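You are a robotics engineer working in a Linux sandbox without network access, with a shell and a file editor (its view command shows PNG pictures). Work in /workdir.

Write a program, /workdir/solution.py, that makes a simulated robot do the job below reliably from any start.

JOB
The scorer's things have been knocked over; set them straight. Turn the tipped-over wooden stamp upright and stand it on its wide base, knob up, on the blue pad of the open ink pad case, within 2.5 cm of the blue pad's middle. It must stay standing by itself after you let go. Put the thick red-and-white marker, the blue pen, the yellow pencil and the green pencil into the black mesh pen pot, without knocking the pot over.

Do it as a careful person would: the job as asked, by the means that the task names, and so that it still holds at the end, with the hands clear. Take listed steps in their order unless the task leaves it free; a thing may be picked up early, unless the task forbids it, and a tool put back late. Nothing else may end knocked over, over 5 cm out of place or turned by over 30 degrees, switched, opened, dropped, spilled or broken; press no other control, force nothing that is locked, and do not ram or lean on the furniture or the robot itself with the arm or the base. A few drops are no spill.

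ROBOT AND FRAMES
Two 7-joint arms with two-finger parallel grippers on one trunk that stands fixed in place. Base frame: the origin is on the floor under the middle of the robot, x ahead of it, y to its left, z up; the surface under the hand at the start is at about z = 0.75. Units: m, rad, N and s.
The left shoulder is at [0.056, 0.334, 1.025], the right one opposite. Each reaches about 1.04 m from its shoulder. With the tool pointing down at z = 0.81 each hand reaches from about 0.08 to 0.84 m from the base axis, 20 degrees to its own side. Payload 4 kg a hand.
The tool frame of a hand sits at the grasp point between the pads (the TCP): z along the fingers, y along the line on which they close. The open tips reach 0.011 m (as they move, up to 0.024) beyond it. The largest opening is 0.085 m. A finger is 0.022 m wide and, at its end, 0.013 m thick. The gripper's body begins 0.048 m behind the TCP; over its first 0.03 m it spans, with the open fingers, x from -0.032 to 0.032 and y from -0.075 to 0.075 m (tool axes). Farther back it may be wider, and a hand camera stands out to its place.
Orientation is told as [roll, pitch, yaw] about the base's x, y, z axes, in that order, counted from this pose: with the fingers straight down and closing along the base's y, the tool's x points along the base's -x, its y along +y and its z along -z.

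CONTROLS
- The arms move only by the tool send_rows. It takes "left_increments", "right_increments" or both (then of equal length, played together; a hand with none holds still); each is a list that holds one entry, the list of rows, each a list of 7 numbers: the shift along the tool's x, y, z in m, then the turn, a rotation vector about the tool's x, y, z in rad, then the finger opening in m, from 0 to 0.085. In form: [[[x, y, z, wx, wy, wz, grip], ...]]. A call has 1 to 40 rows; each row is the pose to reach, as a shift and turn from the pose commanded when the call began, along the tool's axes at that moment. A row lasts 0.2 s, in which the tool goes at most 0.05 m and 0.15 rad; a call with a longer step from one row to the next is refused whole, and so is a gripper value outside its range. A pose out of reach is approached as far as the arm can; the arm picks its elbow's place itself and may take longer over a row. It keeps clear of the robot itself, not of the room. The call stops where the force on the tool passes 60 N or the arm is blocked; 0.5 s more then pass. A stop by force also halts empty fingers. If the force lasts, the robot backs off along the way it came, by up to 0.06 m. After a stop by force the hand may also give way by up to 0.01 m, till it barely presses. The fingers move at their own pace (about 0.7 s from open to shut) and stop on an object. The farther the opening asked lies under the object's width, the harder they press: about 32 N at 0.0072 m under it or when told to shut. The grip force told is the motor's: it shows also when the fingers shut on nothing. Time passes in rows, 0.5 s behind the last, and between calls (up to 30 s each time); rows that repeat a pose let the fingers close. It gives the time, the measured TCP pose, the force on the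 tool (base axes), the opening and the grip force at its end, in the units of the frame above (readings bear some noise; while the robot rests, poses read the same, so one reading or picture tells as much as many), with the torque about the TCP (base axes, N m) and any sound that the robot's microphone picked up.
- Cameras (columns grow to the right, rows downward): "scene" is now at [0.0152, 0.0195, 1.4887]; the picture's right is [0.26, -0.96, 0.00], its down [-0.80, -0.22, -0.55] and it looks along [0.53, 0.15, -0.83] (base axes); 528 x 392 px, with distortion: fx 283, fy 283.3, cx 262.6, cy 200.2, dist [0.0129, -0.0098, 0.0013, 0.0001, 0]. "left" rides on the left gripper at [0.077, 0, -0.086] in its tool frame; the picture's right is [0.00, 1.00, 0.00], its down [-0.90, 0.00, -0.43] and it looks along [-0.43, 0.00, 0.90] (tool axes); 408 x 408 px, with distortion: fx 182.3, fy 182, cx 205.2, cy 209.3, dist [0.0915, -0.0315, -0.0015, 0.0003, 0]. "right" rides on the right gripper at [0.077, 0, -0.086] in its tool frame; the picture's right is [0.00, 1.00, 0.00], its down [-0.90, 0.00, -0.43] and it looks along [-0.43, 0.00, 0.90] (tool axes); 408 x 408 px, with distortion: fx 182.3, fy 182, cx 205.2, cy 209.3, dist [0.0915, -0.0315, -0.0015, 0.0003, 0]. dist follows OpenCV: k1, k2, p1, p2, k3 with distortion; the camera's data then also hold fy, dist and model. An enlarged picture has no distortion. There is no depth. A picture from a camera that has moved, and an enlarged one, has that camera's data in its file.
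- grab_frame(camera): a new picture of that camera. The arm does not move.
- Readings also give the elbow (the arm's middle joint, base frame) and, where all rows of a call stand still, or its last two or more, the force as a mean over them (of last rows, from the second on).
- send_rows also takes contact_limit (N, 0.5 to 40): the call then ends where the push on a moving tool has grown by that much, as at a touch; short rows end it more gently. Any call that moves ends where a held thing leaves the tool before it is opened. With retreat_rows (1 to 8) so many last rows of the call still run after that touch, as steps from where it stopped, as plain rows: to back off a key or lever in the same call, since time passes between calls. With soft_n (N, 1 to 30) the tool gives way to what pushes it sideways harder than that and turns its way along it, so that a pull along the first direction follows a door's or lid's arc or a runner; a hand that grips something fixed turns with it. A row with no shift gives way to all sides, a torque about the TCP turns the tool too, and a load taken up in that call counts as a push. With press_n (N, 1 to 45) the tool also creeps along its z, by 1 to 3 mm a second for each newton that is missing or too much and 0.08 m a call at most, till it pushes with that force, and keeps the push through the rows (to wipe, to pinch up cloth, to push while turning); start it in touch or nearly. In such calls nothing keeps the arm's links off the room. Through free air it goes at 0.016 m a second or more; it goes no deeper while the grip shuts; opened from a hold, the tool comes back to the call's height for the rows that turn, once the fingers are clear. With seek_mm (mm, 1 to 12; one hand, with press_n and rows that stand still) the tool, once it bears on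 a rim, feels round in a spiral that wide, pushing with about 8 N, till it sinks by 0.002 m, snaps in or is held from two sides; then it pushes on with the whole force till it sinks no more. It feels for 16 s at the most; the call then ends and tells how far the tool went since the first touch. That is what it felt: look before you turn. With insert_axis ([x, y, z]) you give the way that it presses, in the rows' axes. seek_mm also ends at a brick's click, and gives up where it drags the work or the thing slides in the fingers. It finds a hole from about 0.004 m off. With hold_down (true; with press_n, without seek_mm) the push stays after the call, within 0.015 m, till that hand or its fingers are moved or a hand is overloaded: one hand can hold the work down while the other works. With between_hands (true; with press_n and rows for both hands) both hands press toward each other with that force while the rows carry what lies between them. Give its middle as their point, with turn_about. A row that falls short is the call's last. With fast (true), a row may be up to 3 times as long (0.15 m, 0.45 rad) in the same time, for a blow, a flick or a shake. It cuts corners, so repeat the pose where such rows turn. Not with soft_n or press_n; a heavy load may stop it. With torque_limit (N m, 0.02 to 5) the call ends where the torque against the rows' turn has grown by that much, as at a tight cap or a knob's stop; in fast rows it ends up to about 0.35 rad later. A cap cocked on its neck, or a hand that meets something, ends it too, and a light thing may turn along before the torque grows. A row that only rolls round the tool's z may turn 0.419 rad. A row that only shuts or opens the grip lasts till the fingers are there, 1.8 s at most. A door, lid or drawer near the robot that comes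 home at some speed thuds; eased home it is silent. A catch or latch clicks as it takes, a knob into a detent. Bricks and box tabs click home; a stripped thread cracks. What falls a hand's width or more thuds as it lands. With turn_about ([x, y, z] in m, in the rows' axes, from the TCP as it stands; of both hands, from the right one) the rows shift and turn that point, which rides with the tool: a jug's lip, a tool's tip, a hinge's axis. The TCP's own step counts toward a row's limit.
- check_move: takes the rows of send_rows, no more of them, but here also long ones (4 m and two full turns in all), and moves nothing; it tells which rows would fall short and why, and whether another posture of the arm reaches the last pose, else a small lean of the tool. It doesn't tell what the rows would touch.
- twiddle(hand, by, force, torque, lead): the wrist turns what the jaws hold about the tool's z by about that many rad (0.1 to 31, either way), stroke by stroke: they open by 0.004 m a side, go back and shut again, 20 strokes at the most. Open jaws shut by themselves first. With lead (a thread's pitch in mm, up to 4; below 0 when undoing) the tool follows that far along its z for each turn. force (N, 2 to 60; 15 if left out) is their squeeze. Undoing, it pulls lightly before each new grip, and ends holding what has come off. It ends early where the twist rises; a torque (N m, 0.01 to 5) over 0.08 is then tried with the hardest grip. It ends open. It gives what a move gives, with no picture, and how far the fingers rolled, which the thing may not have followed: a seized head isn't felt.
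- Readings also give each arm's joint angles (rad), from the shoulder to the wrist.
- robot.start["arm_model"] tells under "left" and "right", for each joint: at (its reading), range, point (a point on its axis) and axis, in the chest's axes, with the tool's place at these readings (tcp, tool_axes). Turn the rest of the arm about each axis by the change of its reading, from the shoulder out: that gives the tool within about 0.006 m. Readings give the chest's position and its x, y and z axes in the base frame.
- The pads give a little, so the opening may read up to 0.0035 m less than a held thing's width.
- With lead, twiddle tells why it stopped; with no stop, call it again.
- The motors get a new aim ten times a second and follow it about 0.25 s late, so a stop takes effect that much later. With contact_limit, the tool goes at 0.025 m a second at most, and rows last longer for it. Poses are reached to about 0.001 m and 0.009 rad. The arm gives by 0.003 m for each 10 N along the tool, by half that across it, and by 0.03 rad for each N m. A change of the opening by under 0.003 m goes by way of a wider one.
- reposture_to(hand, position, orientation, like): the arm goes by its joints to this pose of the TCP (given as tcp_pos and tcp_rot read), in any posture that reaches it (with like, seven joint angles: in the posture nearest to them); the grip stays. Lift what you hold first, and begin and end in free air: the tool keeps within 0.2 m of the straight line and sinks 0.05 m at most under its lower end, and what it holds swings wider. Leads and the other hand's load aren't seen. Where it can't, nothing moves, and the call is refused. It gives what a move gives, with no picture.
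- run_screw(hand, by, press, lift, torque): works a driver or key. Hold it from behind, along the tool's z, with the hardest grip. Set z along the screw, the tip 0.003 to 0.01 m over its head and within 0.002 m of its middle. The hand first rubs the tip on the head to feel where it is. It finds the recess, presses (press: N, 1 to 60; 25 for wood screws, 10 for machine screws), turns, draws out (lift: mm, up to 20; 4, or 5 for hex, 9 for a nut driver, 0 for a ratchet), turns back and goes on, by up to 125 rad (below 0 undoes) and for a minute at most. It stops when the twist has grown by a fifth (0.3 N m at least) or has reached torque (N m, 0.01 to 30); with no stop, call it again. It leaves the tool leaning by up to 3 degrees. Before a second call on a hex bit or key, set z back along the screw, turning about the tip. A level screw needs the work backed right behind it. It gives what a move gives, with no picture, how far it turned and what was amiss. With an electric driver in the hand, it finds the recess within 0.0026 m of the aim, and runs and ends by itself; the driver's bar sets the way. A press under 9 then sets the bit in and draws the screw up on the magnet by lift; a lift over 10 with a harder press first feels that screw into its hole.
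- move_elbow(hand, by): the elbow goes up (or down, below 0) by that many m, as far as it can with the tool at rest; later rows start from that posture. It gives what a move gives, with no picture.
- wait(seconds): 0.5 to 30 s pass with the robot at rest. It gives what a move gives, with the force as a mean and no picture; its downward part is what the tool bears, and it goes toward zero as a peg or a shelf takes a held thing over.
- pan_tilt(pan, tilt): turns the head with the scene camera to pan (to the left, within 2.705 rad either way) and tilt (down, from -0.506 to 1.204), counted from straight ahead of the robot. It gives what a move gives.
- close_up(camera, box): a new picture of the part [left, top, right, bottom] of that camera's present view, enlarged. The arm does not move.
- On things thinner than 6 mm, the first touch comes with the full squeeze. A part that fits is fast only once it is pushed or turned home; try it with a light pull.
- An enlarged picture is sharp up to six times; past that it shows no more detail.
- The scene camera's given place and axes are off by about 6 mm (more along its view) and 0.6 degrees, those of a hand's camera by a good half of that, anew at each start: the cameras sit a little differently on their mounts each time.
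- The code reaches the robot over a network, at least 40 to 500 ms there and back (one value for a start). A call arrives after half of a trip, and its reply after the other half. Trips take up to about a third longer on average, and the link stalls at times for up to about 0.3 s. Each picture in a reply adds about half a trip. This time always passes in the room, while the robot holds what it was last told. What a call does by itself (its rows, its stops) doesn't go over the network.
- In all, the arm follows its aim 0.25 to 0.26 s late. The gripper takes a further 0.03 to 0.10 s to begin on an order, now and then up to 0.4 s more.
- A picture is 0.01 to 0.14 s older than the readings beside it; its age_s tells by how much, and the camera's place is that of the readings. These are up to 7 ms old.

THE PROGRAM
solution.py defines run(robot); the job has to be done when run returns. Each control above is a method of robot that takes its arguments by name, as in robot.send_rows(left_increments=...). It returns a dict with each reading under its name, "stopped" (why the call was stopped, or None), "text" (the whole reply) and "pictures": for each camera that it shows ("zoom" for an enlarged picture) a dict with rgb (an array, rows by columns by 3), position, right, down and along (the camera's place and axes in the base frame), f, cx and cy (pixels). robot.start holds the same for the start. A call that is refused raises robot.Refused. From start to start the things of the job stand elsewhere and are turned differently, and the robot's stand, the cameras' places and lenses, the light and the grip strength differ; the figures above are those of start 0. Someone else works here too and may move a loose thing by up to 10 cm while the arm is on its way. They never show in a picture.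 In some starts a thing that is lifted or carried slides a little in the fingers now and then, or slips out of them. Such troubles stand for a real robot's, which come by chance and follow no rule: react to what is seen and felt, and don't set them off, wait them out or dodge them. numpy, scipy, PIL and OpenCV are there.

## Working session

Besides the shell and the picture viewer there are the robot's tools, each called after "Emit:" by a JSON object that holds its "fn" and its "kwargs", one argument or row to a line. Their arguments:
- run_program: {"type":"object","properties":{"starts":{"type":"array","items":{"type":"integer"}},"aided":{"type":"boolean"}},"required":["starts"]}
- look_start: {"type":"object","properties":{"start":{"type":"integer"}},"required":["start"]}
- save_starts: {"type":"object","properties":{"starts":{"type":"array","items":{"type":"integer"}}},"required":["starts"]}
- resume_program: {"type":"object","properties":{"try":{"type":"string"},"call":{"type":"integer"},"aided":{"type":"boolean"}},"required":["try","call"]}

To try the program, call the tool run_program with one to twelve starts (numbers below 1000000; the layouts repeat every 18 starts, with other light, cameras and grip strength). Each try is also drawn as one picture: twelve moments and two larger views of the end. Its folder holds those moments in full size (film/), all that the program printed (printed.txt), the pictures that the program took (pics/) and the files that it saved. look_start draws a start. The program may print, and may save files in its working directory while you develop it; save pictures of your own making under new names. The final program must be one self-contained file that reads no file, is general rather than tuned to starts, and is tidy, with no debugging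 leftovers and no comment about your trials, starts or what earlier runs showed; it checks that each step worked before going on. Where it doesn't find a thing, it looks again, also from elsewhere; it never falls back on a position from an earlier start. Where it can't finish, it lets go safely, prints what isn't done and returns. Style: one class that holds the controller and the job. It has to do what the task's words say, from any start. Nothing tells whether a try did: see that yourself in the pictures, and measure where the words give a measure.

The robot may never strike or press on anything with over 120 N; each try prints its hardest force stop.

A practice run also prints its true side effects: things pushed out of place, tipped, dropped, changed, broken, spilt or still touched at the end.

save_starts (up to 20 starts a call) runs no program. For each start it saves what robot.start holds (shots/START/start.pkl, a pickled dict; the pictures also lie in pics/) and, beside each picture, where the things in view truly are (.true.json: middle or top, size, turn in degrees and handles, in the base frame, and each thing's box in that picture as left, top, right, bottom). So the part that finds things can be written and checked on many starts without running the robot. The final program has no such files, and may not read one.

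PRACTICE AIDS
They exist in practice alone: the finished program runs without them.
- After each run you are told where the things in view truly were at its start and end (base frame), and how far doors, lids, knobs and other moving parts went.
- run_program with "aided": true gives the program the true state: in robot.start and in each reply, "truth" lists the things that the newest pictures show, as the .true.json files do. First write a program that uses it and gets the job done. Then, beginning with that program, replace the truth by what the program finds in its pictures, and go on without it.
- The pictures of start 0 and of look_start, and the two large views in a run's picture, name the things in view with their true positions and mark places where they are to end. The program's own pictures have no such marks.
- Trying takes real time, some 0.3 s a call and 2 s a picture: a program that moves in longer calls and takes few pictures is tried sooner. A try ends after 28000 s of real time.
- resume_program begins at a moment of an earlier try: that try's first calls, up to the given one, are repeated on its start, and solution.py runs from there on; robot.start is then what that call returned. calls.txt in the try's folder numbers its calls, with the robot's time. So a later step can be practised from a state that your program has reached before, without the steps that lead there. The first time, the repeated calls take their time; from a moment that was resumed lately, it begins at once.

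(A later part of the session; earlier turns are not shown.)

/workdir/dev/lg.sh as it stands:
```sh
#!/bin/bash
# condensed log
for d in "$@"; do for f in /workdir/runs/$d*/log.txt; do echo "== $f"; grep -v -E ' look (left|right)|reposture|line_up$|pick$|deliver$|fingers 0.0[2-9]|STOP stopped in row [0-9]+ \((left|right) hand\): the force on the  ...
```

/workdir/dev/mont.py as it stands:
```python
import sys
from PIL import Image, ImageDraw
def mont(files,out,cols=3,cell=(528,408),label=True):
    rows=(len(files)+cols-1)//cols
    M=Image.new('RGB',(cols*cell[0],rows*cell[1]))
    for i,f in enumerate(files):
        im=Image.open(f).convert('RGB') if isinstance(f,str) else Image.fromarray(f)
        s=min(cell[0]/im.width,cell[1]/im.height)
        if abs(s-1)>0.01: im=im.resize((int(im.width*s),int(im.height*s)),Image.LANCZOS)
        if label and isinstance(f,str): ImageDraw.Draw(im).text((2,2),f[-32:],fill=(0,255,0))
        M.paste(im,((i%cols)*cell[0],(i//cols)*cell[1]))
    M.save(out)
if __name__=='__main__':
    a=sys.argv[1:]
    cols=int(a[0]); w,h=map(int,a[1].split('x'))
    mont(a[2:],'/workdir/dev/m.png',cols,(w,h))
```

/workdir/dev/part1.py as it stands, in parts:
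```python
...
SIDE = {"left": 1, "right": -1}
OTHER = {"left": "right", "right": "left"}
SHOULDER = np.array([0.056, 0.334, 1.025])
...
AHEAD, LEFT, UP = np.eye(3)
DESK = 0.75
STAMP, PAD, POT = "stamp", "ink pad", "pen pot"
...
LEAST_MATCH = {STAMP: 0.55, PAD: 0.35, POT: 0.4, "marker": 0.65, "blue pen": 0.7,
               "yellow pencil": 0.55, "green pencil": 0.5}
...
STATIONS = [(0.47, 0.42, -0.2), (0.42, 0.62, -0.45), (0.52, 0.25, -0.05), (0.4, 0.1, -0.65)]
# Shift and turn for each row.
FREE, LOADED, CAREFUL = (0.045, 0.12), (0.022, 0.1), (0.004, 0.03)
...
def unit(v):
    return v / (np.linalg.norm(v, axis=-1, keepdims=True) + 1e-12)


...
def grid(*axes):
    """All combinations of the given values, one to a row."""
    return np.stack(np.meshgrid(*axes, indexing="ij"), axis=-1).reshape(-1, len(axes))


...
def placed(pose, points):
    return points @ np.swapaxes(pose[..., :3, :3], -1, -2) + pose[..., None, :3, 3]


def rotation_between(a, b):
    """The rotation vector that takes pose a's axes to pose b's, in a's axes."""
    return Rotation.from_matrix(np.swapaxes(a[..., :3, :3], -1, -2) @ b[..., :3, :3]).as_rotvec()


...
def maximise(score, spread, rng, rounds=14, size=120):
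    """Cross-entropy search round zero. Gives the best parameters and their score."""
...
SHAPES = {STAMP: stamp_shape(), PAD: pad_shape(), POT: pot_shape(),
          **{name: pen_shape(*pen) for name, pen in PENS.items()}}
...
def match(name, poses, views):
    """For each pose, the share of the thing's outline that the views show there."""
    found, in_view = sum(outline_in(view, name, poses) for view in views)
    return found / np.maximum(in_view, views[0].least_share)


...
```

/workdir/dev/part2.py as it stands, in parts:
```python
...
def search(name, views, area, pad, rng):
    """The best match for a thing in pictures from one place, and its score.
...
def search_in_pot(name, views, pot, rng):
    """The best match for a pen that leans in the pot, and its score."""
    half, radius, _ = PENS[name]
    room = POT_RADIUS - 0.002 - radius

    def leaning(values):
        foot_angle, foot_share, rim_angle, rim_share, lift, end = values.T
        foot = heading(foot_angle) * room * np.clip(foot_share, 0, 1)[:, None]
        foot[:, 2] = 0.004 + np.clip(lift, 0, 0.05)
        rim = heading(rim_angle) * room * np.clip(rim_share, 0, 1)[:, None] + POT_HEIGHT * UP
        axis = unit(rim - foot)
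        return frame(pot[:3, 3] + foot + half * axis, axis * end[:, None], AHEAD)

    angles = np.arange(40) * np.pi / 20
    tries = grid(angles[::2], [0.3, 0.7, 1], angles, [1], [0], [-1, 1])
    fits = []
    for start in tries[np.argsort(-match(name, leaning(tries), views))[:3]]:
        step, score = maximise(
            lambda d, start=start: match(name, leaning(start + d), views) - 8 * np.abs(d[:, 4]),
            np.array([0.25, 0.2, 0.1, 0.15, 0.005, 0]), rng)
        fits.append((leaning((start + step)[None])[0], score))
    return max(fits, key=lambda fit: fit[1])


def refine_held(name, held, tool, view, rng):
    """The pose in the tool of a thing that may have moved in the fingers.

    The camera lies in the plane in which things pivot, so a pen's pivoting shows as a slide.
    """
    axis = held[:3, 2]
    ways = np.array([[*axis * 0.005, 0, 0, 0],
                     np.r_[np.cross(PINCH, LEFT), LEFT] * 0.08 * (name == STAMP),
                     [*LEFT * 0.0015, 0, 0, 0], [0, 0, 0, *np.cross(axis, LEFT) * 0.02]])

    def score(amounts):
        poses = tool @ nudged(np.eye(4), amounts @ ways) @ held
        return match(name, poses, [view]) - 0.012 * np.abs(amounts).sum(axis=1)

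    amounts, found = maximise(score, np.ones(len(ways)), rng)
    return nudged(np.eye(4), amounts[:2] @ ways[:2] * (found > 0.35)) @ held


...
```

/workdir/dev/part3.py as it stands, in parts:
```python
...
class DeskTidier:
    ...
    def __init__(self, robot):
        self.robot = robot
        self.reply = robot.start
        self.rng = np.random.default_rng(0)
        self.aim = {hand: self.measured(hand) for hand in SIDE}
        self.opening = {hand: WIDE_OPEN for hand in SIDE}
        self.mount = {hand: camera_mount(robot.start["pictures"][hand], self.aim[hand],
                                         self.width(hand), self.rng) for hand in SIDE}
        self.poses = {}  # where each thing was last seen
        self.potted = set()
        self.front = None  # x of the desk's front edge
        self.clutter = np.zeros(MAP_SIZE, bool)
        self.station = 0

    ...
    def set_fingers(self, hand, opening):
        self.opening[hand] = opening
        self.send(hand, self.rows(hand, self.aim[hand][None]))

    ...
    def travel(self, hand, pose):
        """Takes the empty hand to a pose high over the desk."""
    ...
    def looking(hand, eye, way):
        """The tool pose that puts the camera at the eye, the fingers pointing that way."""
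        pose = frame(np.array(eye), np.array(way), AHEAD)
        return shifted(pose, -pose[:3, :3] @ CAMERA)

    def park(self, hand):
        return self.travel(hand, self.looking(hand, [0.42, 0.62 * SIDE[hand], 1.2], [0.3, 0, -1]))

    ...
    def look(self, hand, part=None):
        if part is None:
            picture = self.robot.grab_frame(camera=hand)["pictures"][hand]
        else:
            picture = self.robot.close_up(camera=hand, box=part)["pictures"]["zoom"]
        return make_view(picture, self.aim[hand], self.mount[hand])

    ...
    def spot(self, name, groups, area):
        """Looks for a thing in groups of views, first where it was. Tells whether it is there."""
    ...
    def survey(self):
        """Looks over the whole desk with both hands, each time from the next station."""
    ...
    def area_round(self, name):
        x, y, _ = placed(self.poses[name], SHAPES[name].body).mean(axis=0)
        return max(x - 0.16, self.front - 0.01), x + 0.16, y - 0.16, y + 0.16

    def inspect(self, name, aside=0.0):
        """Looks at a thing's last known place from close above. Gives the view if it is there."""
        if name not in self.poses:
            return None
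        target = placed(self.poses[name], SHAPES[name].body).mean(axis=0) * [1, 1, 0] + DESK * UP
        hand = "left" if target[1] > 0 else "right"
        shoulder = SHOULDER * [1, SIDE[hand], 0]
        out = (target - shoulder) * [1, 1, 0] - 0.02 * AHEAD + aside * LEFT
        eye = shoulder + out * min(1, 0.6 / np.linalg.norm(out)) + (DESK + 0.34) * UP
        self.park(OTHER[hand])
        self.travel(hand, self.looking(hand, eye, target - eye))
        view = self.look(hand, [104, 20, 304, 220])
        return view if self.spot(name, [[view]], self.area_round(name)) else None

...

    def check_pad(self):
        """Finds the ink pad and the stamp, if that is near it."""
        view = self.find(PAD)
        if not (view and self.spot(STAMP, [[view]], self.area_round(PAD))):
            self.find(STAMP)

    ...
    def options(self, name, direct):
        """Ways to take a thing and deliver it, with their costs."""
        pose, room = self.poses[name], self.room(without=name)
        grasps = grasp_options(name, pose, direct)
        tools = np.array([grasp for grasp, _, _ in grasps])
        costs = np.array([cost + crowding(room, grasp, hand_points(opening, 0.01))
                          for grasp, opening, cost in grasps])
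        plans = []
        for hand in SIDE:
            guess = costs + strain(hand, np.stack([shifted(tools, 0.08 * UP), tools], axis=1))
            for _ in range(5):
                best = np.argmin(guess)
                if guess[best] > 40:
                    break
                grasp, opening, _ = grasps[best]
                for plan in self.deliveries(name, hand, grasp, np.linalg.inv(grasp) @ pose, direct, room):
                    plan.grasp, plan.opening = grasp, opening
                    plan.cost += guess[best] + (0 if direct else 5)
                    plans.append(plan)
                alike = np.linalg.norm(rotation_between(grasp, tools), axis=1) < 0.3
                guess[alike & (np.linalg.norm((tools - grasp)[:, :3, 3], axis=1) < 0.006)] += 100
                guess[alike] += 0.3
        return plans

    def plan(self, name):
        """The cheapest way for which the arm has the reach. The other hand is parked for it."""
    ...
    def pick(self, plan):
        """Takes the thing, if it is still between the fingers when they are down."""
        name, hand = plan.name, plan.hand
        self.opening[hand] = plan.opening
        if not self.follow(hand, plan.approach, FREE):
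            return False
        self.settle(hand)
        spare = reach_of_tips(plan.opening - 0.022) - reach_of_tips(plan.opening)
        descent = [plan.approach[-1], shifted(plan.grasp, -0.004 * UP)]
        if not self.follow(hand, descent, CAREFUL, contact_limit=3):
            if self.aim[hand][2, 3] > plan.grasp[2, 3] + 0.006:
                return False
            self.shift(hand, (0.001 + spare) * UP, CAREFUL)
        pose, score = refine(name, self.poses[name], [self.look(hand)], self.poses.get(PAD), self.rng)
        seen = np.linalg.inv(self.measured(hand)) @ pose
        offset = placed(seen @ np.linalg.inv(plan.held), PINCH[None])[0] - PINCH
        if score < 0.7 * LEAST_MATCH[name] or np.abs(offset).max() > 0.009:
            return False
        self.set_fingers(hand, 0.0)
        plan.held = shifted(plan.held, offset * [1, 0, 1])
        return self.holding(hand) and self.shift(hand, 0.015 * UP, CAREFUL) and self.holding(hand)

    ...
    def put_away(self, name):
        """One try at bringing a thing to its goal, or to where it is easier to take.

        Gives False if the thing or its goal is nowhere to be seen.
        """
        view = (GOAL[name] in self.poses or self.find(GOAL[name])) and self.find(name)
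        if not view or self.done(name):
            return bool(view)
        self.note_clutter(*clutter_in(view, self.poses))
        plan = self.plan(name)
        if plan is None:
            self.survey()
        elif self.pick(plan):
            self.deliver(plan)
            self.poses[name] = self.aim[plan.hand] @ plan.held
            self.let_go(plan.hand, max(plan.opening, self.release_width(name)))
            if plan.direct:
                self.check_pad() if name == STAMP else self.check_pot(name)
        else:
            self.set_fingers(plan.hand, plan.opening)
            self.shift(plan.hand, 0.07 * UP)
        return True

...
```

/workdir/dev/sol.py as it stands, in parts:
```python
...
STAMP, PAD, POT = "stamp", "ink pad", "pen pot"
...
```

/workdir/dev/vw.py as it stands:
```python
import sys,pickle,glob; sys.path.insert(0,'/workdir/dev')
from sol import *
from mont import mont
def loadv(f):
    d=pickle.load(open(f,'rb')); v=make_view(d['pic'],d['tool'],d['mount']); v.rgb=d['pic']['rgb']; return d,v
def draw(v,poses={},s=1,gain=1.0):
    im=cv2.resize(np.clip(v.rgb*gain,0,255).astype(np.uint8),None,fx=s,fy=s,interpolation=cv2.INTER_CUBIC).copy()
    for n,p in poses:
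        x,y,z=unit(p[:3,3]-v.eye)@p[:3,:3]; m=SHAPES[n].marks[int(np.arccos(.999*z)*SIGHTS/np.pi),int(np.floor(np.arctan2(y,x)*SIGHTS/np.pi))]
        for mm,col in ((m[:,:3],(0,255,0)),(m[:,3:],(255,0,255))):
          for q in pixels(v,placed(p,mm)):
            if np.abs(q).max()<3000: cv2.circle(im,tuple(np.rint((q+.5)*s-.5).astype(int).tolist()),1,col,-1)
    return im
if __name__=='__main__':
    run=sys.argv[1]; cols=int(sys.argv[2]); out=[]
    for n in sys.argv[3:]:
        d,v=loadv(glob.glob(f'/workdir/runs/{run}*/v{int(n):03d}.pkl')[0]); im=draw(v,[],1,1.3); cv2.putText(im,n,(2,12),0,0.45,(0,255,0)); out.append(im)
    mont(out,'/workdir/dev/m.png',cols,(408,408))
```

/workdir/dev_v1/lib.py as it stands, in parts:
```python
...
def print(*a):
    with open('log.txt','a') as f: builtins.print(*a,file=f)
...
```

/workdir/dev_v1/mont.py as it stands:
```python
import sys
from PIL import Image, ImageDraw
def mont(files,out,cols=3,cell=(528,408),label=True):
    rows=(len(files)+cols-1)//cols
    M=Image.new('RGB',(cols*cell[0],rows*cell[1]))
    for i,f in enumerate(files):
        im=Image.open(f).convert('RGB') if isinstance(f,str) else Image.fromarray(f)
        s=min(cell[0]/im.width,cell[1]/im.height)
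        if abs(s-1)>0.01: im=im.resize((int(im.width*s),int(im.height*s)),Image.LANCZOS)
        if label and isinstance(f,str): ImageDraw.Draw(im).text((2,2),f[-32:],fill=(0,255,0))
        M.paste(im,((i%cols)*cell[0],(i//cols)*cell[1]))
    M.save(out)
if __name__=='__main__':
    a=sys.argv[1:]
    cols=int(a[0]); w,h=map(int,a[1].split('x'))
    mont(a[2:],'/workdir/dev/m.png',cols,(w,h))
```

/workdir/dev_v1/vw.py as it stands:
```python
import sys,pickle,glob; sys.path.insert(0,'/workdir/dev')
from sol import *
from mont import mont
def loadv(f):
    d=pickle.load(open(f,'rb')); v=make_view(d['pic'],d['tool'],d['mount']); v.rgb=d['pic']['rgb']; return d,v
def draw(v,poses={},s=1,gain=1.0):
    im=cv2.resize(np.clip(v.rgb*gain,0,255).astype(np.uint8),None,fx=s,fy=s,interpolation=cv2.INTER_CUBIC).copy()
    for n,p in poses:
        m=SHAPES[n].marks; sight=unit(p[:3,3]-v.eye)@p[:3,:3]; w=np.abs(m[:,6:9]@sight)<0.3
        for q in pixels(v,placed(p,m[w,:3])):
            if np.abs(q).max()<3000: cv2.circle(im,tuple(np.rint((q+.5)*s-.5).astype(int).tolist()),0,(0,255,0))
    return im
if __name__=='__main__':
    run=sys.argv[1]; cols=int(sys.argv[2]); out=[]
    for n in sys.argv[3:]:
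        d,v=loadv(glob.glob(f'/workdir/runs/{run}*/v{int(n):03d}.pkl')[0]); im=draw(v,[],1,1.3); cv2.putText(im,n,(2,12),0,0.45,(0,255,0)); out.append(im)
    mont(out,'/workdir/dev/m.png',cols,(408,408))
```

```bash
cd /workdir && dev/lg.sh 014_start11 | sed -n '51,110p' | grep -v search_in; awk '$1>=96&&$1<=99 || $1>=63&&$1<=66' runs/014_start0/log.txt | cut -c1-200; OMP_NUM_THREADS=1 python3 - <<'E'
import sys,time; sys.path.insert(0,'dev')
from vw import *
rng=np.random.default_rng(0); out=[]
d,v=loadv('runs/014_start11/v014.pkl'); out.append(draw(v,[(STAMP,d['poses'][STAMP])],2,1.2)[0:600,108:708])
for r,n in ((0,63),(0,88),(0,120),(2,49),(2,99)):
    d,v=loadv(f'runs/014_start{r}/v{n:03d}.pkl'); P,s=search_in_pot('marker',[v],d['poses'][POT],rng); print(s)
    out.append(draw(v,[('marker',P)],2,1.2)[108:708,108:708])
mont(out,'dev/m.png',3,(500,500))
E
```

```text
 86 261.6 put_away marker
 88 264.9 spot marker True 1.00 [ 0.683 -0.12 0.759] tilt 90 err [-2 3 -1]  0s
 89 264.9 PLAN marker right 18.2 RELOC 0@23->0@64 open 0.040 at [ 0.69 -0.117 0.775] to [ 0.541 -0.135 0.775]
 94 287.4 refine marker 0.95 d [ 1. -1. 0.] [ 0.684 -0.122 0.759] tilt 90 err [-1 1 -1] 
 95 289.8 fingers 0.0 -> 0.0168 tcp [ 0.692 -0.115 0.774]
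 99 301.7 follow short by [ 0. -1. 9.] 0.01 rad w 0.0168 F [-0.3, 0.2, 0.5]
101 305.2 put_away marker
104 311.4 spot marker True 0.98 [ 0.537 -0.143 0.759] tilt 90 err [-1 2 -1]  0s
106 318.5 PLAN marker left 0.8 36@-117->53@4 open 0.040 at [ 0.557 -0.103 0.777] to [ 0.637 -0.217 0.875]
111 333.6 refine marker 0.91 d [-0. -2. 1.] [ 0.537 -0.145 0.76 ] tilt 91 err [-1 0 0] 
112 335.9 fingers 0.0 -> 0.0177 tcp [ 0.556 -0.104 0.776]
114 342.4 STOP stopped in row 17 (left hand): the held thing left the tool; the commanded pose is now the measured one
114 342.4 follow short by [-24. 41. -4.] 0.62 rad w 0.0001 F [-1.1, -1.7, 1.0]
116 346.2 check_pot marker
120 356.7 spot pen pot True 0.66 [ 0.652 -0.215 0.799] tilt 0 err [-1 1 0]  0s
120 356.7 potted set()
120 356.7 put_away marker
122 359.9 spot marker True 0.99 [ 0.62 -0.17 0.759] tilt 90 err [-1 2 0]  0s
123 359.9 PLAN marker right 21.8 RELOC 0@-129->0@-70 open 0.040 at [ 0.65 -0.133 0.775] to [ 0.516 -0.126 0.775]
127 380.1 follow short by [-1. 1. 1.] 0.00 rad w 0.0399 F [-0.3, -0.8, 0.1]
129 382.1 refine marker 0.98 d [1. 0. 1.] [ 0.62 -0.17 0.76] tilt 91 err [-1 2 1] 
130 384.5 fingers 0.0 -> 0.0189 tcp [ 0.648 -0.132 0.774]
134 397.2 follow short by [ 2. -1. 9.] 0.01 rad w 0.0189 F [-0.4, -0.1, 0.6]
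136 400.7 put_away marker
138 404.3 spot marker True 0.94 [ 0.535 -0.171 0.759] tilt 90 err [-2 1 0]  0s
139 404.3 PLAN marker right 0.7 36@-68->47@82 open 0.040 at [ 0.518 -0.129 0.777] to [ 0.642 -0.225 0.876]
142 419.5 follow short by [1. 0. 1.] 0.00 rad w 0.0407 F [0.8, 0.1, 0.1]
144 421.4 refine marker 0.92 d [ 1. -2. 0.] [ 0.536 -0.173 0.759] tilt 90 err [-1 -1 0] 
145 423.8 fingers 0.0 -> 0.0193 tcp [ 0.519 -0.129 0.778]
150 435.6 refine_held d [1.4 0. 1. ] [0. 0. 0.] 0.75 [ 0.643 -0.201 0.919] tilt 7 err [-1 0 -3] 
150 435.6 refine pen pot 0.62 d [ 0. -2. 0.] [ 0.652 -0.217 0.799] tilt 0 err [-1 -1 0] 
153 446.6 check_pot marker
155 451.5 spot pen pot True 0.58 [ 0.653 -0.214 0.799] tilt 0 err [0 2 0]  0s
155 451.5 potted {'marker'}
155 451.5 put_away blue pen
158 459.4 spot blue pen True 1.00 [0.649 0.507 0.755] tilt 90 err [-1 -3 0]  0s
159 459.4 PLAN blue pen left 1.8 36@-34->53@-75 open 0.032 at [0.606 0.535 0.777] to [ 0.664 -0.199 0.904]
162 471.9 follow short by [ 1. -1. 2.] 0.00 rad w 0.032 F [-0.8, 0.6, 0.6]
164 473.8 refine blue pen 0.99 d [ 0. 2. -0.] [0.649 0.508 0.755] tilt 90 err [-1 -2 0] 
165 476.2 fingers 0.0 -> 0.0091 tcp [0.607 0.535 0.777]
171 495.7 refine_held d [ 0.3 -0. 0.2] [0. 0. 0.] 0.87 [ 0.669 -0.222 0.924] tilt 1 err [2 1 0] 
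171 495.7 refine pen pot 0.65 d [-0. -0. 0.] [ 0.652 -0.214 0.799] tilt 0 err [-1 2 0] 
174 505.5 check_pot blue pen
178 517.0 spot pen pot True 0.56 [ 0.652 -0.214 0.799] tilt 0 err [-1 2 0]  1s
178 517.0 potted {'marker', 'blue pen'}
178 517.0 put_away yellow pencil
180 522.0 spot yellow pencil True 0.91 [ 0.657 -0.419 0.754] tilt 90 err [0 1 0]  0s
181 522.0 PLAN yellow pencil right 2.1 30@81->54@-60 open 0.030 at [ 0.647 -0.481 0.778] to [ 0.665 -0.194 0.934]
184 536.6 follow short by [-0. -1. 2.] 0.00 rad w 0.0303 F [-0.3, 0.3, 0.9]
186 538.5 refine yellow pencil 0.98 d [-0. -3. 2.] [ 0.657 -0.421 0.756] tilt 88 err [ 0 -1 2] 
187 540.9 fingers 0.0 -> 0.0068 tcp [ 0.647 -0.482 0.778]
192 555.6 refine_held d [ 2.4 -0. 1.4] [0. 0. 0.] 0.71 [ 0.676 -0.215 0.935] tilt 174 err [-2 1 -1] 
192 555.6 refine pen pot 0.70 d [-1. -1. 0.] [ 0.651 -0.215 0.799] tilt 0 err [-2 1 0] 
195 565.5 check_pot yellow pencil
198 572.0 spot pen pot True 0.47 [ 0.653 -0.214 0.799] tilt 0 err [0 2 0]  0s
 63 174.7    look right [104, 20, 304, 220]
 63 174.7    spot pen pot True 0.66 [ 0.499 -0.107  0.799] tilt 0 err [-1  0  0] ttilt 0 0s
 63 174.7    search_in_pot marker 0.36 [ 0.493 -0.102  0.822] tilt 174 err [-5  3  1] ttilt 90
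 64 177.1    follow short by [ -1. -55.  -1.] 0.20 rad w 0.0847 F [-0.2, -0.6, -0.3]
 65 178.5    follow short by [  0.   0. -27.] 0.01 rad w 0.0847 F [0.5, -0.1, -0.7]
 65 178.5    reposture right
 65 178.5     REFUSED reposture_to it found no way there; nothing moved
 65 178.5    reposture = False
 66 178.5    look right [104, 20, 304, 220]
 66 178.5    spot pen pot True 0.70 [ 0.499 -0.107  0.799] tilt 0 err [-1  0  0] ttilt 0 0s
 66 178.5    search_in_pot marker 0.52 [ 0.496 -0.1    0.821] tilt 170 err [-2  5  0] ttilt 90
 66 178.5   potted {'marker'}
 66 178.5  put_away = True
 66 178.5  put_away blue pen
 96 253.2    look right None
 96 253.2    refine yellow pencil 0.91 d [-2. -0.  1.] [ 0.529 -0.299  0.755] tilt 91 err [-3 -1  1] ttilt 0
 97 254.6    fingers 0.0 -> 0.0068 tcp [ 0.474 -0.315  0.778]
 98 256.6   pick = False
 99 257.7   fingers 0.03 -> 0.0297 tcp [ 0.474 -0.314  0.793]
0.39322855694726766
0.2851958877857066
0.2705391141567982
0.32309120581412043
0.2629681826916046
```

View /workdir/dev/m.png

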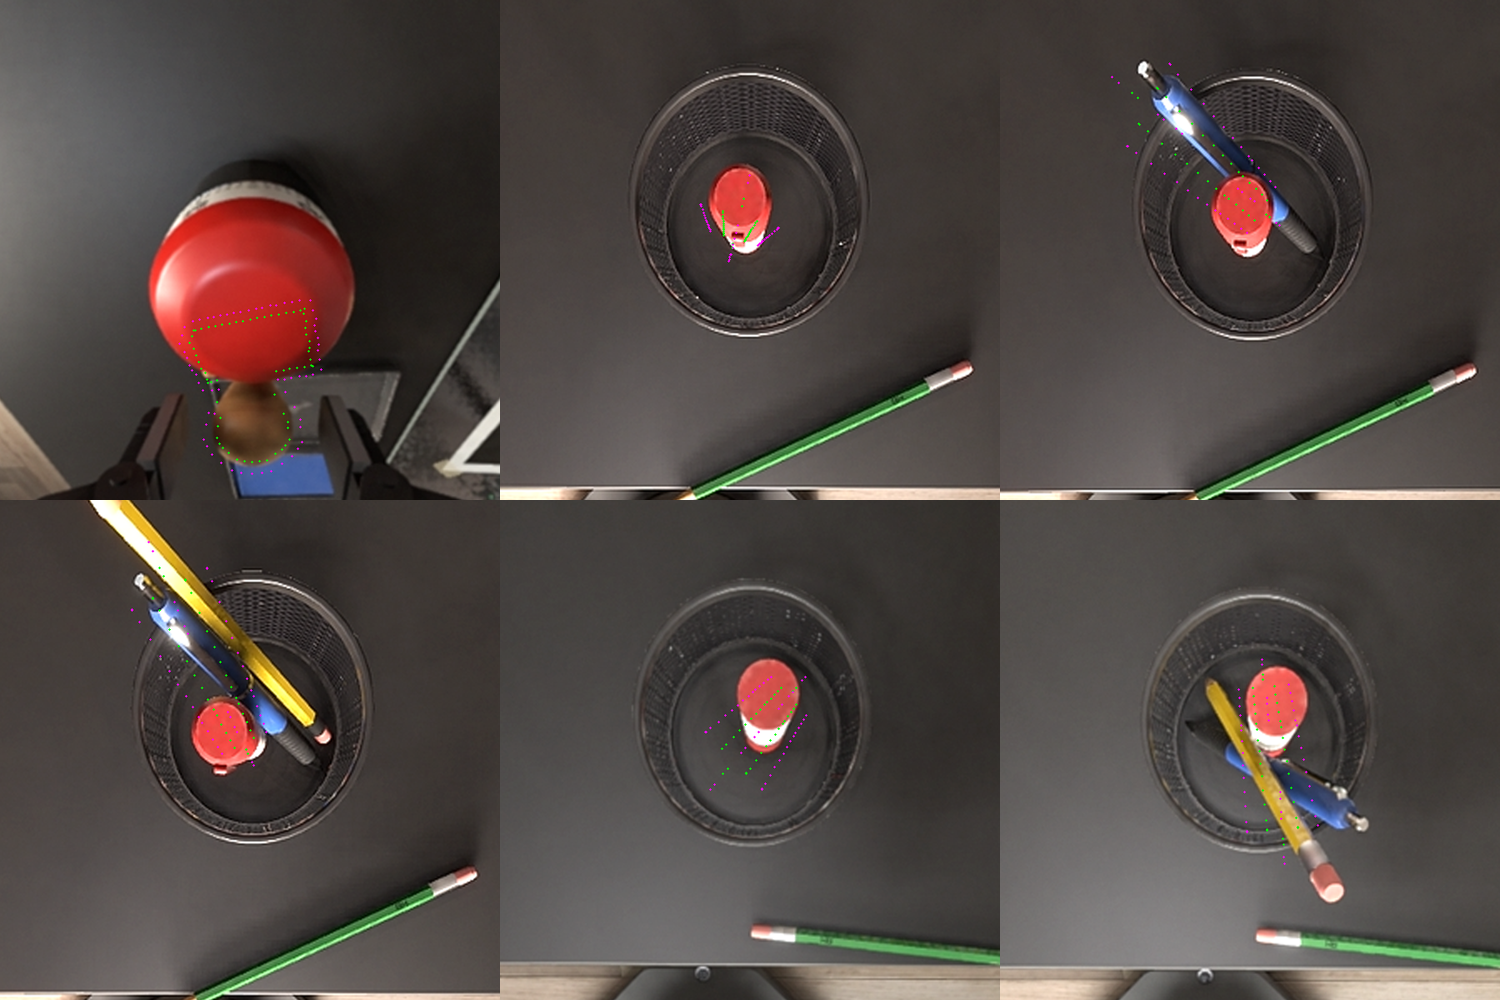

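```bash
cd /workdir && python3 - <<'E'
p=open('dev/part3.py').read()
def sub(a,b,new):
    global p
    i=p.index(a); j=p.index(b,i); p=p[:i]+new+p[j:]
sub("    def inspect(","    def check_pad(",'''    def view_of(self, name, slant):
        """A close view of a thing's last known place, from above or slanted from the shoulder."""
        target = placed(self.poses[name], SHAPES[name].body).mean(axis=0) * [1, 1, 0] + DESK * UP
        hand = "left" if target[1] > 0 else "right"
        shoulder = SHOULDER * [1, SIDE[hand], 0]
        out = (target - shoulder) * [1, 1, 0] - 0.02 * AHEAD
        eye = shoulder + unit(out) * (min(np.linalg.norm(out), 0.6) - slant) + (DESK + 0.34) * UP
        self.park(OTHER[hand])
        self.travel(hand, self.looking(hand, eye, target - eye))
        return self.look(hand, [104, 20, 304, 220])

    def inspect(self, name):
        """Looks for a thing where it was last seen. Gives the view if it is there."""
        for slant in (0, SLANT) if name in self.poses else ():
            view = self.view_of(name, slant)
            if self.spot(name, [[view]], self.area_round(name)):
                return view
        return None

    def find(self, name):
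        """A close view of the thing; where it is missing, the desk is searched again."""
        for _ in STATIONS:
            view = self.inspect(name)
            if view:
                return view
            self.poses.pop(name, None)
            self.survey()
        return self.inspect(name)

    def check_pot(self, name):
        """Sees whether this pen has got into the pot, and how the others lean there."""
        view = self.find(POT)
        views = [view, self.view_of(POT, SLANT)] if view else None
        for pen in self.potted | {name} if views else ():
            pose, score = search_in_pot(pen, views, self.poses[POT], self.rng)
            lying, beside = search(pen, views, self.area_round(POT), self.poses.get(PAD), self.rng)
            if beside > max(LEAST_MATCH[pen], score + 0.1):
                self.potted.discard(pen)
                self.poses[pen] = lying
            elif score > 0.4:
                self.potted.add(pen)
                self.poses[pen] = pose

''')
p=p.replace("if score < 0.7 * LEAST_MATCH[name] or np.abs(offset).max() > 0.009:","if score < (0.2 if name == STAMP else 0.45) or np.abs(offset).max() > 0.009:")
p=p.replace('''        self.potted = set()
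''','''        self.potted = set()
        self.misses = []  # tool poses in which a grasp has failed
''')
p=p.replace('''        plans = []
        for hand in SIDE:''','''        for miss in self.misses:
            costs += 1.5 * ((np.linalg.norm(rotation_between(miss, tools), axis=1) < 0.15)
                            & (np.linalg.norm((tools - miss)[:, :3, 3], axis=1) < 0.008))
        plans = []
        for hand in SIDE:''')
p=p.replace('''        else:
            self.set_fingers(plan.hand, plan.opening)
''','''        else:
            self.misses.append(plan.grasp)
            self.set_fingers(plan.hand, plan.opening)
''')
open('dev/part3.py','w').write(p)
p=open('dev/part1.py').read()
p=p.replace("# Shift and turn for each row.","SLANT = 0.13  # how far the second close view of a thing is from the first\n# Shift and turn for each row.")
open('dev/part1.py','w').write(p)
p=open('dev/part2.py').read()
sub("    angles = np.arange(40) * np.pi / 20","def refine_held",'''    def score(values):
        poses = leaning(values)
        return match(name, poses, views) - 6 * poses[:, 2, 3]

    angles = np.arange(36) * np.pi / 18
    tries = grid(angles[::2], [0.3, 0.7, 1], angles, [0.3, 0.65, 1], [0], [-1, 1])
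    scores = np.concatenate([score(part) for part in np.array_split(tries, 20)])
    fits = []
    for start in tries[np.argsort(-scores)[:12:3]]:
        step, found = maximise(lambda d, start=start: score(start + d),
                               np.array([0.25, 0.2, 0.1, 0.15, 0.005, 0]), rng)
        fits.append((found, leaning((start + step)[None])))
    _, best = max(fits, key=lambda fit: fit[0])
    return best[0], match(name, best, views)[0]


''')
open('dev/part2.py','w').write(p)
E
python3 dev/build.py; python3 -c "import sys; sys.path.insert(0,'dev'); import wrap"
```

```text
(no output)
```

Emit:
{"fn": "run_program", "kwargs": {
  "starts": [1,3,4,5,7,10,11,15,17],
  "aided": true
}}

```text
start 1: the program ran to its end; ended at 512 s after 164 calls; force stops 0; side effects: none; picture: runs/015_start1/film.png
truly, at the start (base frame, m): rubber stamp middle [0.6, 0.16, 0.766], turned 20.0 degrees; ink pad top [0.515, 0.127, 0.764], turned -176.0 degrees; marker pen middle [0.495, 0.443, 0.759], turned -113.0 degrees; pen pot middle [0.642, -0.192, 0.799], turned -30.0 degrees; pen middle [0.634, 0.638, 0.755], turned -46.0 degrees; pencil middle [0.648, -0.3, 0.754], turned -13.0 degrees; pencil middle [0.541, -0.355, 0.754], turned 89.0 degrees; dial middle [0.585, 0.251, 0.798], turned to 0.0 degrees (shut 0.0, open 355.0); kitchen timer middle [0.585, 0.251, 0.767], turned -91.0 degrees; ink pad middle [0.517, 0.091, 0.758], turned -176.0 degrees; camera shutter middle [0.823, 0.141, 1.225], slid to 0.022 (shut 0.0, open 0.022); top brick middle [0.775, 0.164, 0.787], turned -92.0 degrees; middle brick middle [0.775, 0.164, 0.777], turned -92.0 degrees; lower brick middle [0.775, 0.164, 0.768], turned -92.0 degrees; block middle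 [0.767, 0.164, 0.758], turned -92.0 degrees; disc middle [0.778, 0.224, 0.756], turned -40.0 degrees
truly, at the end (base frame, m): rubber stamp middle [0.513, 0.124, 0.803], turned -2.0 degrees; ink pad top [0.515, 0.127, 0.764], turned -176.0 degrees; marker pen middle [0.646, -0.187, 0.822], turned 7.0 degrees; pen pot middle [0.642, -0.192, 0.799], turned -30.0 degrees; pen middle [0.634, -0.186, 0.813], turned -93.0 degrees; pencil middle [0.644, -0.211, 0.827], turned 56.0 degrees; pencil middle [0.625, -0.176, 0.828], turned -92.0 degrees
truly, parts that move: dial turns from 0 (shut) to 355 (open) degrees: 0 at the start, 0 to 0 on the way, 0 at the end; camera shutter slides from 0 (shut) to 22 (open) mm: 22 at the start, 22 to 22 on the way, 22 at the end; read key slides from 0 (shut) to 2 (open) mm: -0 at the start, -0 to -0 on the way, -0 at the end; hint key slides from 0 (shut) to 2 (open) mm: -0 at the start, -0 to -0 on the way, -0 at the end; new key slides from 0 (shut) to 2 (open) mm: -0 at the start, -0 to -0 on the way, -0 at the end; save key slides from 0 (shut) to 2 (open) mm: -0 at the start, -0 to -0 on the way, -0 at the end; level dial turns from 0 (shut) to 70 (open) degrees: 0 at the start, 0 to 0 on the way, 0 at the end
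All is in its place.

start 3: the program ran to its end; ended at 911 s after 348 calls; force stops 0; side effects: none; picture: runs/015_start3/film.png
truly, at the start (base frame, m): rubber stamp middle [0.651, 0.214, 0.766], turned 22.0 degrees; ink pad top [0.692, 0.112, 0.764], turned 83.0 degrees; marker pen middle [0.518, 0.589, 0.759], turned -45.0 degrees; pen pot middle [0.7, -0.073, 0.799], turned -5.0 degrees; pen middle [0.635, 0.694, 0.755], turned 122.0 degrees; pencil middle [0.627, -0.246, 0.754], turned -57.0 degrees; pencil middle [0.532, -0.115, 0.754], turned -73.0 degrees; dial middle [0.635, 0.301, 0.798], turned to 0.0 degrees (shut 0.0, open 355.0)
truly, at the end (base frame, m): rubber stamp middle [0.687, 0.109, 0.803], turned 82.0 degrees; ink pad top [0.692, 0.112, 0.764], turned 83.0 degrees; marker pen middle [0.701, -0.075, 0.822], turned -20.0 degrees; pen pot middle [0.7, -0.073, 0.799], turned -5.0 degrees; pen middle [0.686, -0.05, 0.824], turned 136.0 degrees; pencil middle [0.702, -0.052, 0.828], turned 126.0 degrees
truly, parts that move: dial turns from 0 (shut) to 355 (open) degrees: 0 at the start, 0 to 0 on the way, 0 at the end; read key slides from 0 (shut) to 2 (open) mm: -0 at the start, -0 to -0 on the way, -0 at the end; hint key slides from 0 (shut) to 2 (open) mm: -0 at the start, -0 to -0 on the way, -0 at the end; new key slides from 0 (shut) to 2 (open) mm: -0 at the start, -0 to -0 on the way, -0 at the end; save key slides from 0 (shut) to 2 (open) mm: -0 at the start, -0 to -0 on the way, -0 at the end; level dial turns from 0 (shut) to 70 (open) degrees: 0 at the start, 0 to 0 on the way, 0 at the end
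Not done: blue pen, green pencil

start 4: the program ran to its end; ended at 398 s after 142 calls; force stops 0; side effects: none; picture: runs/015_start4/film.png
truly, at the start (base frame, m): rubber stamp middle [0.65, 0.16, 0.766], turned 20.0 degrees; ink pad top [0.695, 0.038, 0.766], turned 62.0 degrees; marker pen middle [0.646, 0.624, 0.759], turned -15.0 degrees; pen pot middle [0.556, -0.147, 0.799], turned -136.0 degrees; pen middle [0.626, 0.387, 0.755], turned -17.0 degrees; pencil middle [0.73, -0.194, 0.754], turned -84.0 degrees; pencil middle [0.559, -0.321, 0.754], turned 175.0 degrees; dial middle [0.635, 0.251, 0.798], turned to 0.0 degrees (shut 0.0, open 355.0); kitchen timer middle [0.635, 0.251, 0.767], turned -91.0 degrees
truly, at the end (base frame, m): rubber stamp middle [0.698, 0.04, 0.805], turned 44.0 degrees; ink pad top [0.694, 0.039, 0.766], turned 62.0 degrees; marker pen middle [0.561, -0.163, 0.82], turned 105.0 degrees; pen pot middle [0.556, -0.147, 0.799], turned -136.0 degrees; pen middle [0.566, -0.148, 0.813], turned 118.0 degrees; pencil middle [0.566, -0.13, 0.826], turned -159.0 degrees; pencil middle [0.568, -0.137, 0.827], turned 21.0 degrees
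truly, parts that move: dial turns from 0 (shut) to 355 (open) degrees: 0 at the start, 0 to 0 on the way, 0 at the end; camera shutter slides from 0 (shut) to 22 (open) mm: 22 at the start, 22 to 22 on the way, 22 at the end; read key slides from 0 (shut) to 2 (open) mm: -0 at the start, -0 to -0 on the way, -0 at the end; hint key slides from 0 (shut) to 2 (open) mm: -0 at the start, -0 to -0 on the way, -0 at the end; new key slides from 0 (shut) to 2 (open) mm: -0 at the start, -0 to -0 on the way, -0 at the end; save key slides from 0 (shut) to 2 (open) mm: -0 at the start, -0 to -0 on the way, -0 at the end; level dial turns from 0 (shut) to 70 (open) degrees: 0 at the start, 0 to 0 on the way, 0 at the end
All is in its place.

start 5: the program ran to its end; ended at 468 s after 192 calls; force stops 0; side effects: none; picture: runs/015_start5/film.png
truly, at the start (base frame, m): rubber stamp middle [0.65, 0.11, 0.766], turned 20.0 degrees; ink pad top [0.702, -0.008, 0.766], turned 69.0 degrees; marker pen middle [0.546, 0.448, 0.759], turned 120.0 degrees; pen pot middle [0.593, -0.268, 0.799], turned -4.0 degrees; pen middle [0.702, 0.505, 0.756], turned -173.0 degrees; pencil middle [0.5, -0.322, 0.754], turned 99.0 degrees; pencil middle [0.653, -0.427, 0.754], turned 166.0 degrees; dial middle [0.635, 0.201, 0.798], turned to 0.0 degrees (shut 0.0, open 355.0); kitchen timer middle [0.635, 0.201, 0.767], turned -91.0 degrees
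truly, at the end (base frame, m): rubber stamp middle [0.702, -0.014, 0.805], turned 80.0 degrees; ink pad top [0.702, -0.009, 0.766], turned 69.0 degrees; marker pen middle [0.593, -0.276, 0.822], turned -28.0 degrees; pen pot middle [0.593, -0.268, 0.799], turned -4.0 degrees; pen middle [0.58, -0.269, 0.814], turned -113.0 degrees; pencil middle [0.589, -0.251, 0.825], turned -48.0 degrees; pencil middle [0.607, -0.254, 0.828], turned 87.0 degrees
truly, parts that move: dial turns from 0 (shut) to 355 (open) degrees: 0 at the start, 0 to 0 on the way, 0 at the end; read key slides from 0 (shut) to 2 (open) mm: -0 at the start, -0 to -0 on the way, -0 at the end; hint key slides from 0 (shut) to 2 (open) mm: -0 at the start, -0 to -0 on the way, -0 at the end; new key slides from 0 (shut) to 2 (open) mm: -0 at the start, -0 to -0 on the way, -0 at the end; save key slides from 0 (shut) to 2 (open) mm: -0 at the start, -0 to -0 on the way, -0 at the end; level dial turns from 0 (shut) to 70 (open) degrees: 0 at the start, 0 to 0 on the way, 0 at the end
All is in its place.

start 7: the program ran to its end; ended at 360 s after 144 calls; force stops 0; side effects: none; picture: runs/015_start7/film.png
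truly, at the start (base frame, m): rubber stamp middle [0.594, 0.104, 0.772], turned 9.0 degrees; ink pad top [0.645, 0.036, 0.766], turned 128.0 degrees; marker pen middle [0.597, 0.314, 0.759], turned 124.0 degrees; pen pot middle [0.468, -0.228, 0.799], turned -69.0 degrees; pen middle [0.631, 0.49, 0.755], turned -122.0 degrees; pencil middle [0.676, -0.37, 0.754], turned 80.0 degrees; pencil middle [0.545, -0.401, 0.754], turned 53.0 degrees; dial middle [0.585, 0.201, 0.798], turned to 0.0 degrees (shut 0.0, open 355.0); kitchen timer middle [0.585, 0.201, 0.767], turned -89.0 degrees; ink pad middle [0.617, 0.014, 0.76], turned 128.0 degrees; camera shutter middle [0.823, 0.091, 1.225], slid to 0.022 (shut 0.0, open 0.022)
truly, at the end (base frame, m): rubber stamp middle [0.643, 0.039, 0.805], turned 128.0 degrees; ink pad top [0.645, 0.036, 0.766], turned 128.0 degrees; marker pen middle [0.465, -0.228, 0.822], turned -117.0 degrees; pen pot middle [0.468, -0.228, 0.799], turned -69.0 degrees; pen middle [0.458, -0.216, 0.814], turned -166.0 degrees; pencil middle [0.48, -0.248, 0.83], turned 94.0 degrees; pencil middle [0.479, -0.235, 0.832], turned 30.0 degrees
truly, parts that move: dial turns from 0 (shut) to 355 (open) degrees: 0 at the start, 0 to 0 on the way, 0 at the end; camera shutter slides from 0 (shut) to 22 (open) mm: 22 at the start, 22 to 22 on the way, 22 at the end; read key slides from 0 (shut) to 2 (open) mm: -0 at the start, -0 to -0 on the way, -0 at the end; hint key slides from 0 (shut) to 2 (open) mm: -0 at the start, -0 to -0 on the way, -0 at the end; new key slides from 0 (shut) to 2 (open) mm: -0 at the start, -0 to -0 on the way, -0 at the end; save key slides from 0 (shut) to 2 (open) mm: -0 at the start, -0 to -0 on the way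, -0 at the end; level dial turns from 0 (shut) to 70 (open) degrees: 0 at the start, 0 to 0 on the way, 0 at the end; kitchen scale tare button slides from 0 (shut) to 2 (open) mm: -0 at the start, -0 to -0 on the way, -0 at the end
All is in its place.

start 10: the program ran to its end; ended at 389 s after 145 calls; force stops 0; side effects: none; picture: runs/015_start10/film.png
truly, at the start (base frame, m): rubber stamp middle [0.55, 0.11, 0.766], turned 20.0 degrees; ink pad top [0.417, -0.169, 0.764], turned -17.0 degrees; marker pen middle [0.609, 0.22, 0.759], turned 100.0 degrees; pen pot middle [0.406, -0.28, 0.799], turned -88.0 degrees; pen middle [0.471, 0.438, 0.755], turned -47.0 degrees; pencil middle [0.625, -0.264, 0.754], turned 85.0 degrees; pencil middle [0.475, -0.365, 0.754], turned 176.0 degrees; ink pad middle [0.427, -0.134, 0.758], turned -17.0 degrees; dial middle [0.535, 0.201, 0.798], turned to 0.0 degrees (shut 0.0, open 355.0); camera shutter middle [0.773, 0.091, 1.225], slid to 0.022 (shut 0.0, open 0.022); read key middle [0.749, -0.194, 0.782], slid to -0.0 (shut 0.0, open 0.002); hint key middle [0.749, -0.228, 0.781], slid to -0.0 (shut 0.0, open 0.002); kitchen timer middle [0.535, 0.201, 0.767], turned -91.0 degrees; new key middle [0.749, -0.262, 0.781], slid to -0.0 (shut 0.0, open 0.002); save key middle [0.749, -0.296, 0.781], slid to -0.0 (shut 0.0, open 0.002); key box middle [0.745, -0.27, 0.765], turned -90.0 degrees
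truly, at the end (base frame, m): rubber stamp middle [0.412, -0.171, 0.803], turned -18.0 degrees; ink pad top [0.417, -0.169, 0.764], turned -17.0 degrees; marker pen middle [0.408, -0.263, 0.819], turned 112.0 degrees; pen pot middle [0.406, -0.28, 0.799], turned -88.0 degrees; pen middle [0.414, -0.285, 0.812], turned -160.0 degrees; pencil middle [0.408, -0.3, 0.827], turned 136.0 degrees; pencil middle [0.398, -0.294, 0.825], turned 82.0 degrees
truly, parts that move: dial turns from 0 (shut) to 355 (open) degrees: 0 at the start, 0 to 0 on the way, 0 at the end; camera shutter slides from 0 (shut) to 22 (open) mm: 22 at the start, 22 to 22 on the way, 22 at the end; read key slides from 0 (shut) to 2 (open) mm: -0 at the start, -0 to -0 on the way, -0 at the end; hint key slides from 0 (shut) to 2 (open) mm: -0 at the start, -0 to -0 on the way, -0 at the end; new key slides from 0 (shut) to 2 (open) mm: -0 at the start, -0 to -0 on the way, -0 at the end; save key slides from 0 (shut) to 2 (open) mm: -0 at the start, -0 to -0 on the way, -0 at the end; level dial turns from 0 (shut) to 70 (open) degrees: 0 at the start, 0 to 0 on the way, 0 at the end
All is in its place.

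start 11: the program ran to its end; ended at 433 s after 144 calls; force stops 0; side effects: none; picture: runs/015_start11/film.png
truly, at the start (base frame, m): rubber stamp middle [0.586, 0.151, 0.789], turned 14.0 degrees; ink pad top [0.624, 0.018, 0.764], turned 5.0 degrees; marker pen middle [0.468, 0.432, 0.759], turned -5.0 degrees; pen pot middle [0.653, -0.216, 0.799], turned -131.0 degrees; pen middle [0.65, 0.51, 0.755], turned 148.0 degrees; pencil middle [0.657, -0.42, 0.754], turned 81.0 degrees; pencil middle [0.577, -0.372, 0.754], turned -58.0 degrees; dial middle [0.585, 0.2, 0.798], turned to 0.0 degrees (shut 0.0, open 355.0); kitchen timer middle [0.585, 0.2, 0.767], turned -90.0 degrees; camera shutter middle [0.823, 0.091, 1.225], slid to 0.022 (shut 0.0, open 0.022); ink pad middle [0.621, 0.054, 0.758], turned 5.0 degrees
truly, at the end (base frame, m): rubber stamp middle [0.625, 0.019, 0.803], turned 4.0 degrees; ink pad top [0.624, 0.018, 0.764], turned 5.0 degrees; marker pen middle [0.654, -0.236, 0.821], turned -77.0 degrees; pen pot middle [0.653, -0.216, 0.799], turned -131.0 degrees; pen middle [0.645, -0.219, 0.813], turned -122.0 degrees; pencil middle [0.646, -0.2, 0.826], turned -36.0 degrees; pencil middle [0.633, -0.223, 0.827], turned 63.0 degrees
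truly, parts that move: dial turns from 0 (shut) to 355 (open) degrees: 0 at the start, 0 to 0 on the way, 0 at the end; camera shutter slides from 0 (shut) to 22 (open) mm: 22 at the start, 22 to 22 on the way, 22 at the end; read key slides from 0 (shut) to 2 (open) mm: -0 at the start, -0 to -0 on the way, -0 at the end; hint key slides from 0 (shut) to 2 (open) mm: -0 at the start, -0 to -0 on the way, -0 at the end; new key slides from 0 (shut) to 2 (open) mm: -0 at the start, -0 to -0 on the way, -0 at the end; level dial turns from 0 (shut) to 70 (open) degrees: 0 at the start, 0 to 0 on the way, 0 at the end; save key slides from 0 (shut) to 2 (open) mm: -0 at the start, -0 to -0 on the way, -0 at the end
All is in its place.

start 15: the program ran to its end; ended at 427 s after 172 calls; force stops 0; side effects: none; picture: runs/015_start15/film.png
truly, at the start (base frame, m): rubber stamp middle [0.601, 0.155, 0.769], turned 53.0 degrees; ink pad top [0.595, 0.063, 0.765], turned -37.0 degrees; marker pen middle [0.599, 0.473, 0.759], turned -66.0 degrees; pen pot middle [0.652, -0.224, 0.799], turned 7.0 degrees; pen middle [0.538, 0.66, 0.755], turned -153.0 degrees; pencil middle [0.61, -0.322, 0.754], turned 5.0 degrees; pencil middle [0.439, -0.109, 0.754], turned 87.0 degrees; dial middle [0.585, 0.25, 0.798], turned to -0.0 degrees (shut 0.0, open 355.0); kitchen timer middle [0.585, 0.25, 0.767], turned -90.0 degrees
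truly, at the end (base frame, m): rubber stamp middle [0.594, 0.06, 0.804], turned -31.0 degrees; ink pad top [0.595, 0.063, 0.765], turned -37.0 degrees; marker pen middle [0.656, -0.245, 0.821], turned 93.0 degrees; pen pot middle [0.652, -0.224, 0.799], turned 7.0 degrees; pen middle [0.664, -0.227, 0.814], turned -74.0 degrees; pencil middle [0.666, -0.219, 0.825], turned -169.0 degrees; pencil middle [0.639, -0.241, 0.827], turned 96.0 degrees
truly, parts that move: dial turns from 0 (shut) to 355 (open) degrees: -0 at the start, -0 to -0 on the way, -0 at the end; read key slides from 0 (shut) to 2 (open) mm: -0 at the start, -0 to -0 on the way, -0 at the end; hint key slides from 0 (shut) to 2 (open) mm: -0 at the start, -0 to -0 on the way, -0 at the end; new key slides from 0 (shut) to 2 (open) mm: -0 at the start, -0 to -0 on the way, -0 at the end; save key slides from 0 (shut) to 2 (open) mm: -0 at the start, -0 to -0 on the way, -0 at the end; level dial turns from 0 (shut) to 70 (open) degrees: 0 at the start, 0 to 0 on the way, 0 at the end
All is in its place.

start 17: the program ran to its end; ended at 404 s after 145 calls; force stops 0; side effects: none; picture: runs/015_start17/film.png
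truly, at the start (base frame, m): rubber stamp middle [0.621, 0.119, 0.766], turned 55.0 degrees; ink pad top [0.545, 0.058, 0.764], turned 73.0 degrees; marker pen middle [0.456, 0.337, 0.759], turned 109.0 degrees; pen pot middle [0.516, -0.214, 0.799], turned -134.0 degrees; pen middle [0.528, 0.592, 0.755], turned 44.0 degrees; pencil middle [0.61, -0.418, 0.754], turned 74.0 degrees; pencil middle [0.457, -0.385, 0.754], turned 118.0 degrees; dial middle [0.585, 0.2, 0.798], turned to -0.0 degrees (shut 0.0, open 355.0); kitchen timer middle [0.585, 0.2, 0.767], turned -90.0 degrees; ink pad middle [0.51, 0.069, 0.758], turned 73.0 degrees
truly, at the end (base frame, m): rubber stamp middle [0.543, 0.057, 0.803], turned 35.0 degrees; ink pad top [0.545, 0.058, 0.764], turned 73.0 degrees; marker pen middle [0.512, -0.228, 0.821], turned -75.0 degrees; pen pot middle [0.516, -0.214, 0.799], turned -134.0 degrees; pen middle [0.524, -0.218, 0.813], turned 92.0 degrees; pencil middle [0.497, -0.225, 0.83], turned -135.0 degrees; pencil middle [0.519, -0.192, 0.828], turned -50.0 degrees
truly, parts that move: dial turns from 0 (shut) to 355 (open) degrees: -0 at the start, -0 to -0 on the way, -0 at the end; camera shutter slides from 0 (shut) to 22 (open) mm: 22 at the start, 22 to 22 on the way, 22 at the end; read key slides from 0 (shut) to 2 (open) mm: -0 at the start, -0 to -0 on the way, -0 at the end; hint key slides from 0 (shut) to 2 (open) mm: -0 at the start, -0 to -0 on the way, -0 at the end; new key slides from 0 (shut) to 2 (open) mm: -0 at the start, -0 to -0 on the way, -0 at the end; save key slides from 0 (shut) to 2 (open) mm: -0 at the start, -0 to -0 on the way, -0 at the end; level dial turns from 0 (shut) to 70 (open) degrees: 0 at the start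, 0 to 0 on the way, 0 at the end; kitchen scale tare button slides from 0 (shut) to 2 (open) mm: -0 at the start, -0 to -0 on the way, -0 at the end
All is in its place.
```

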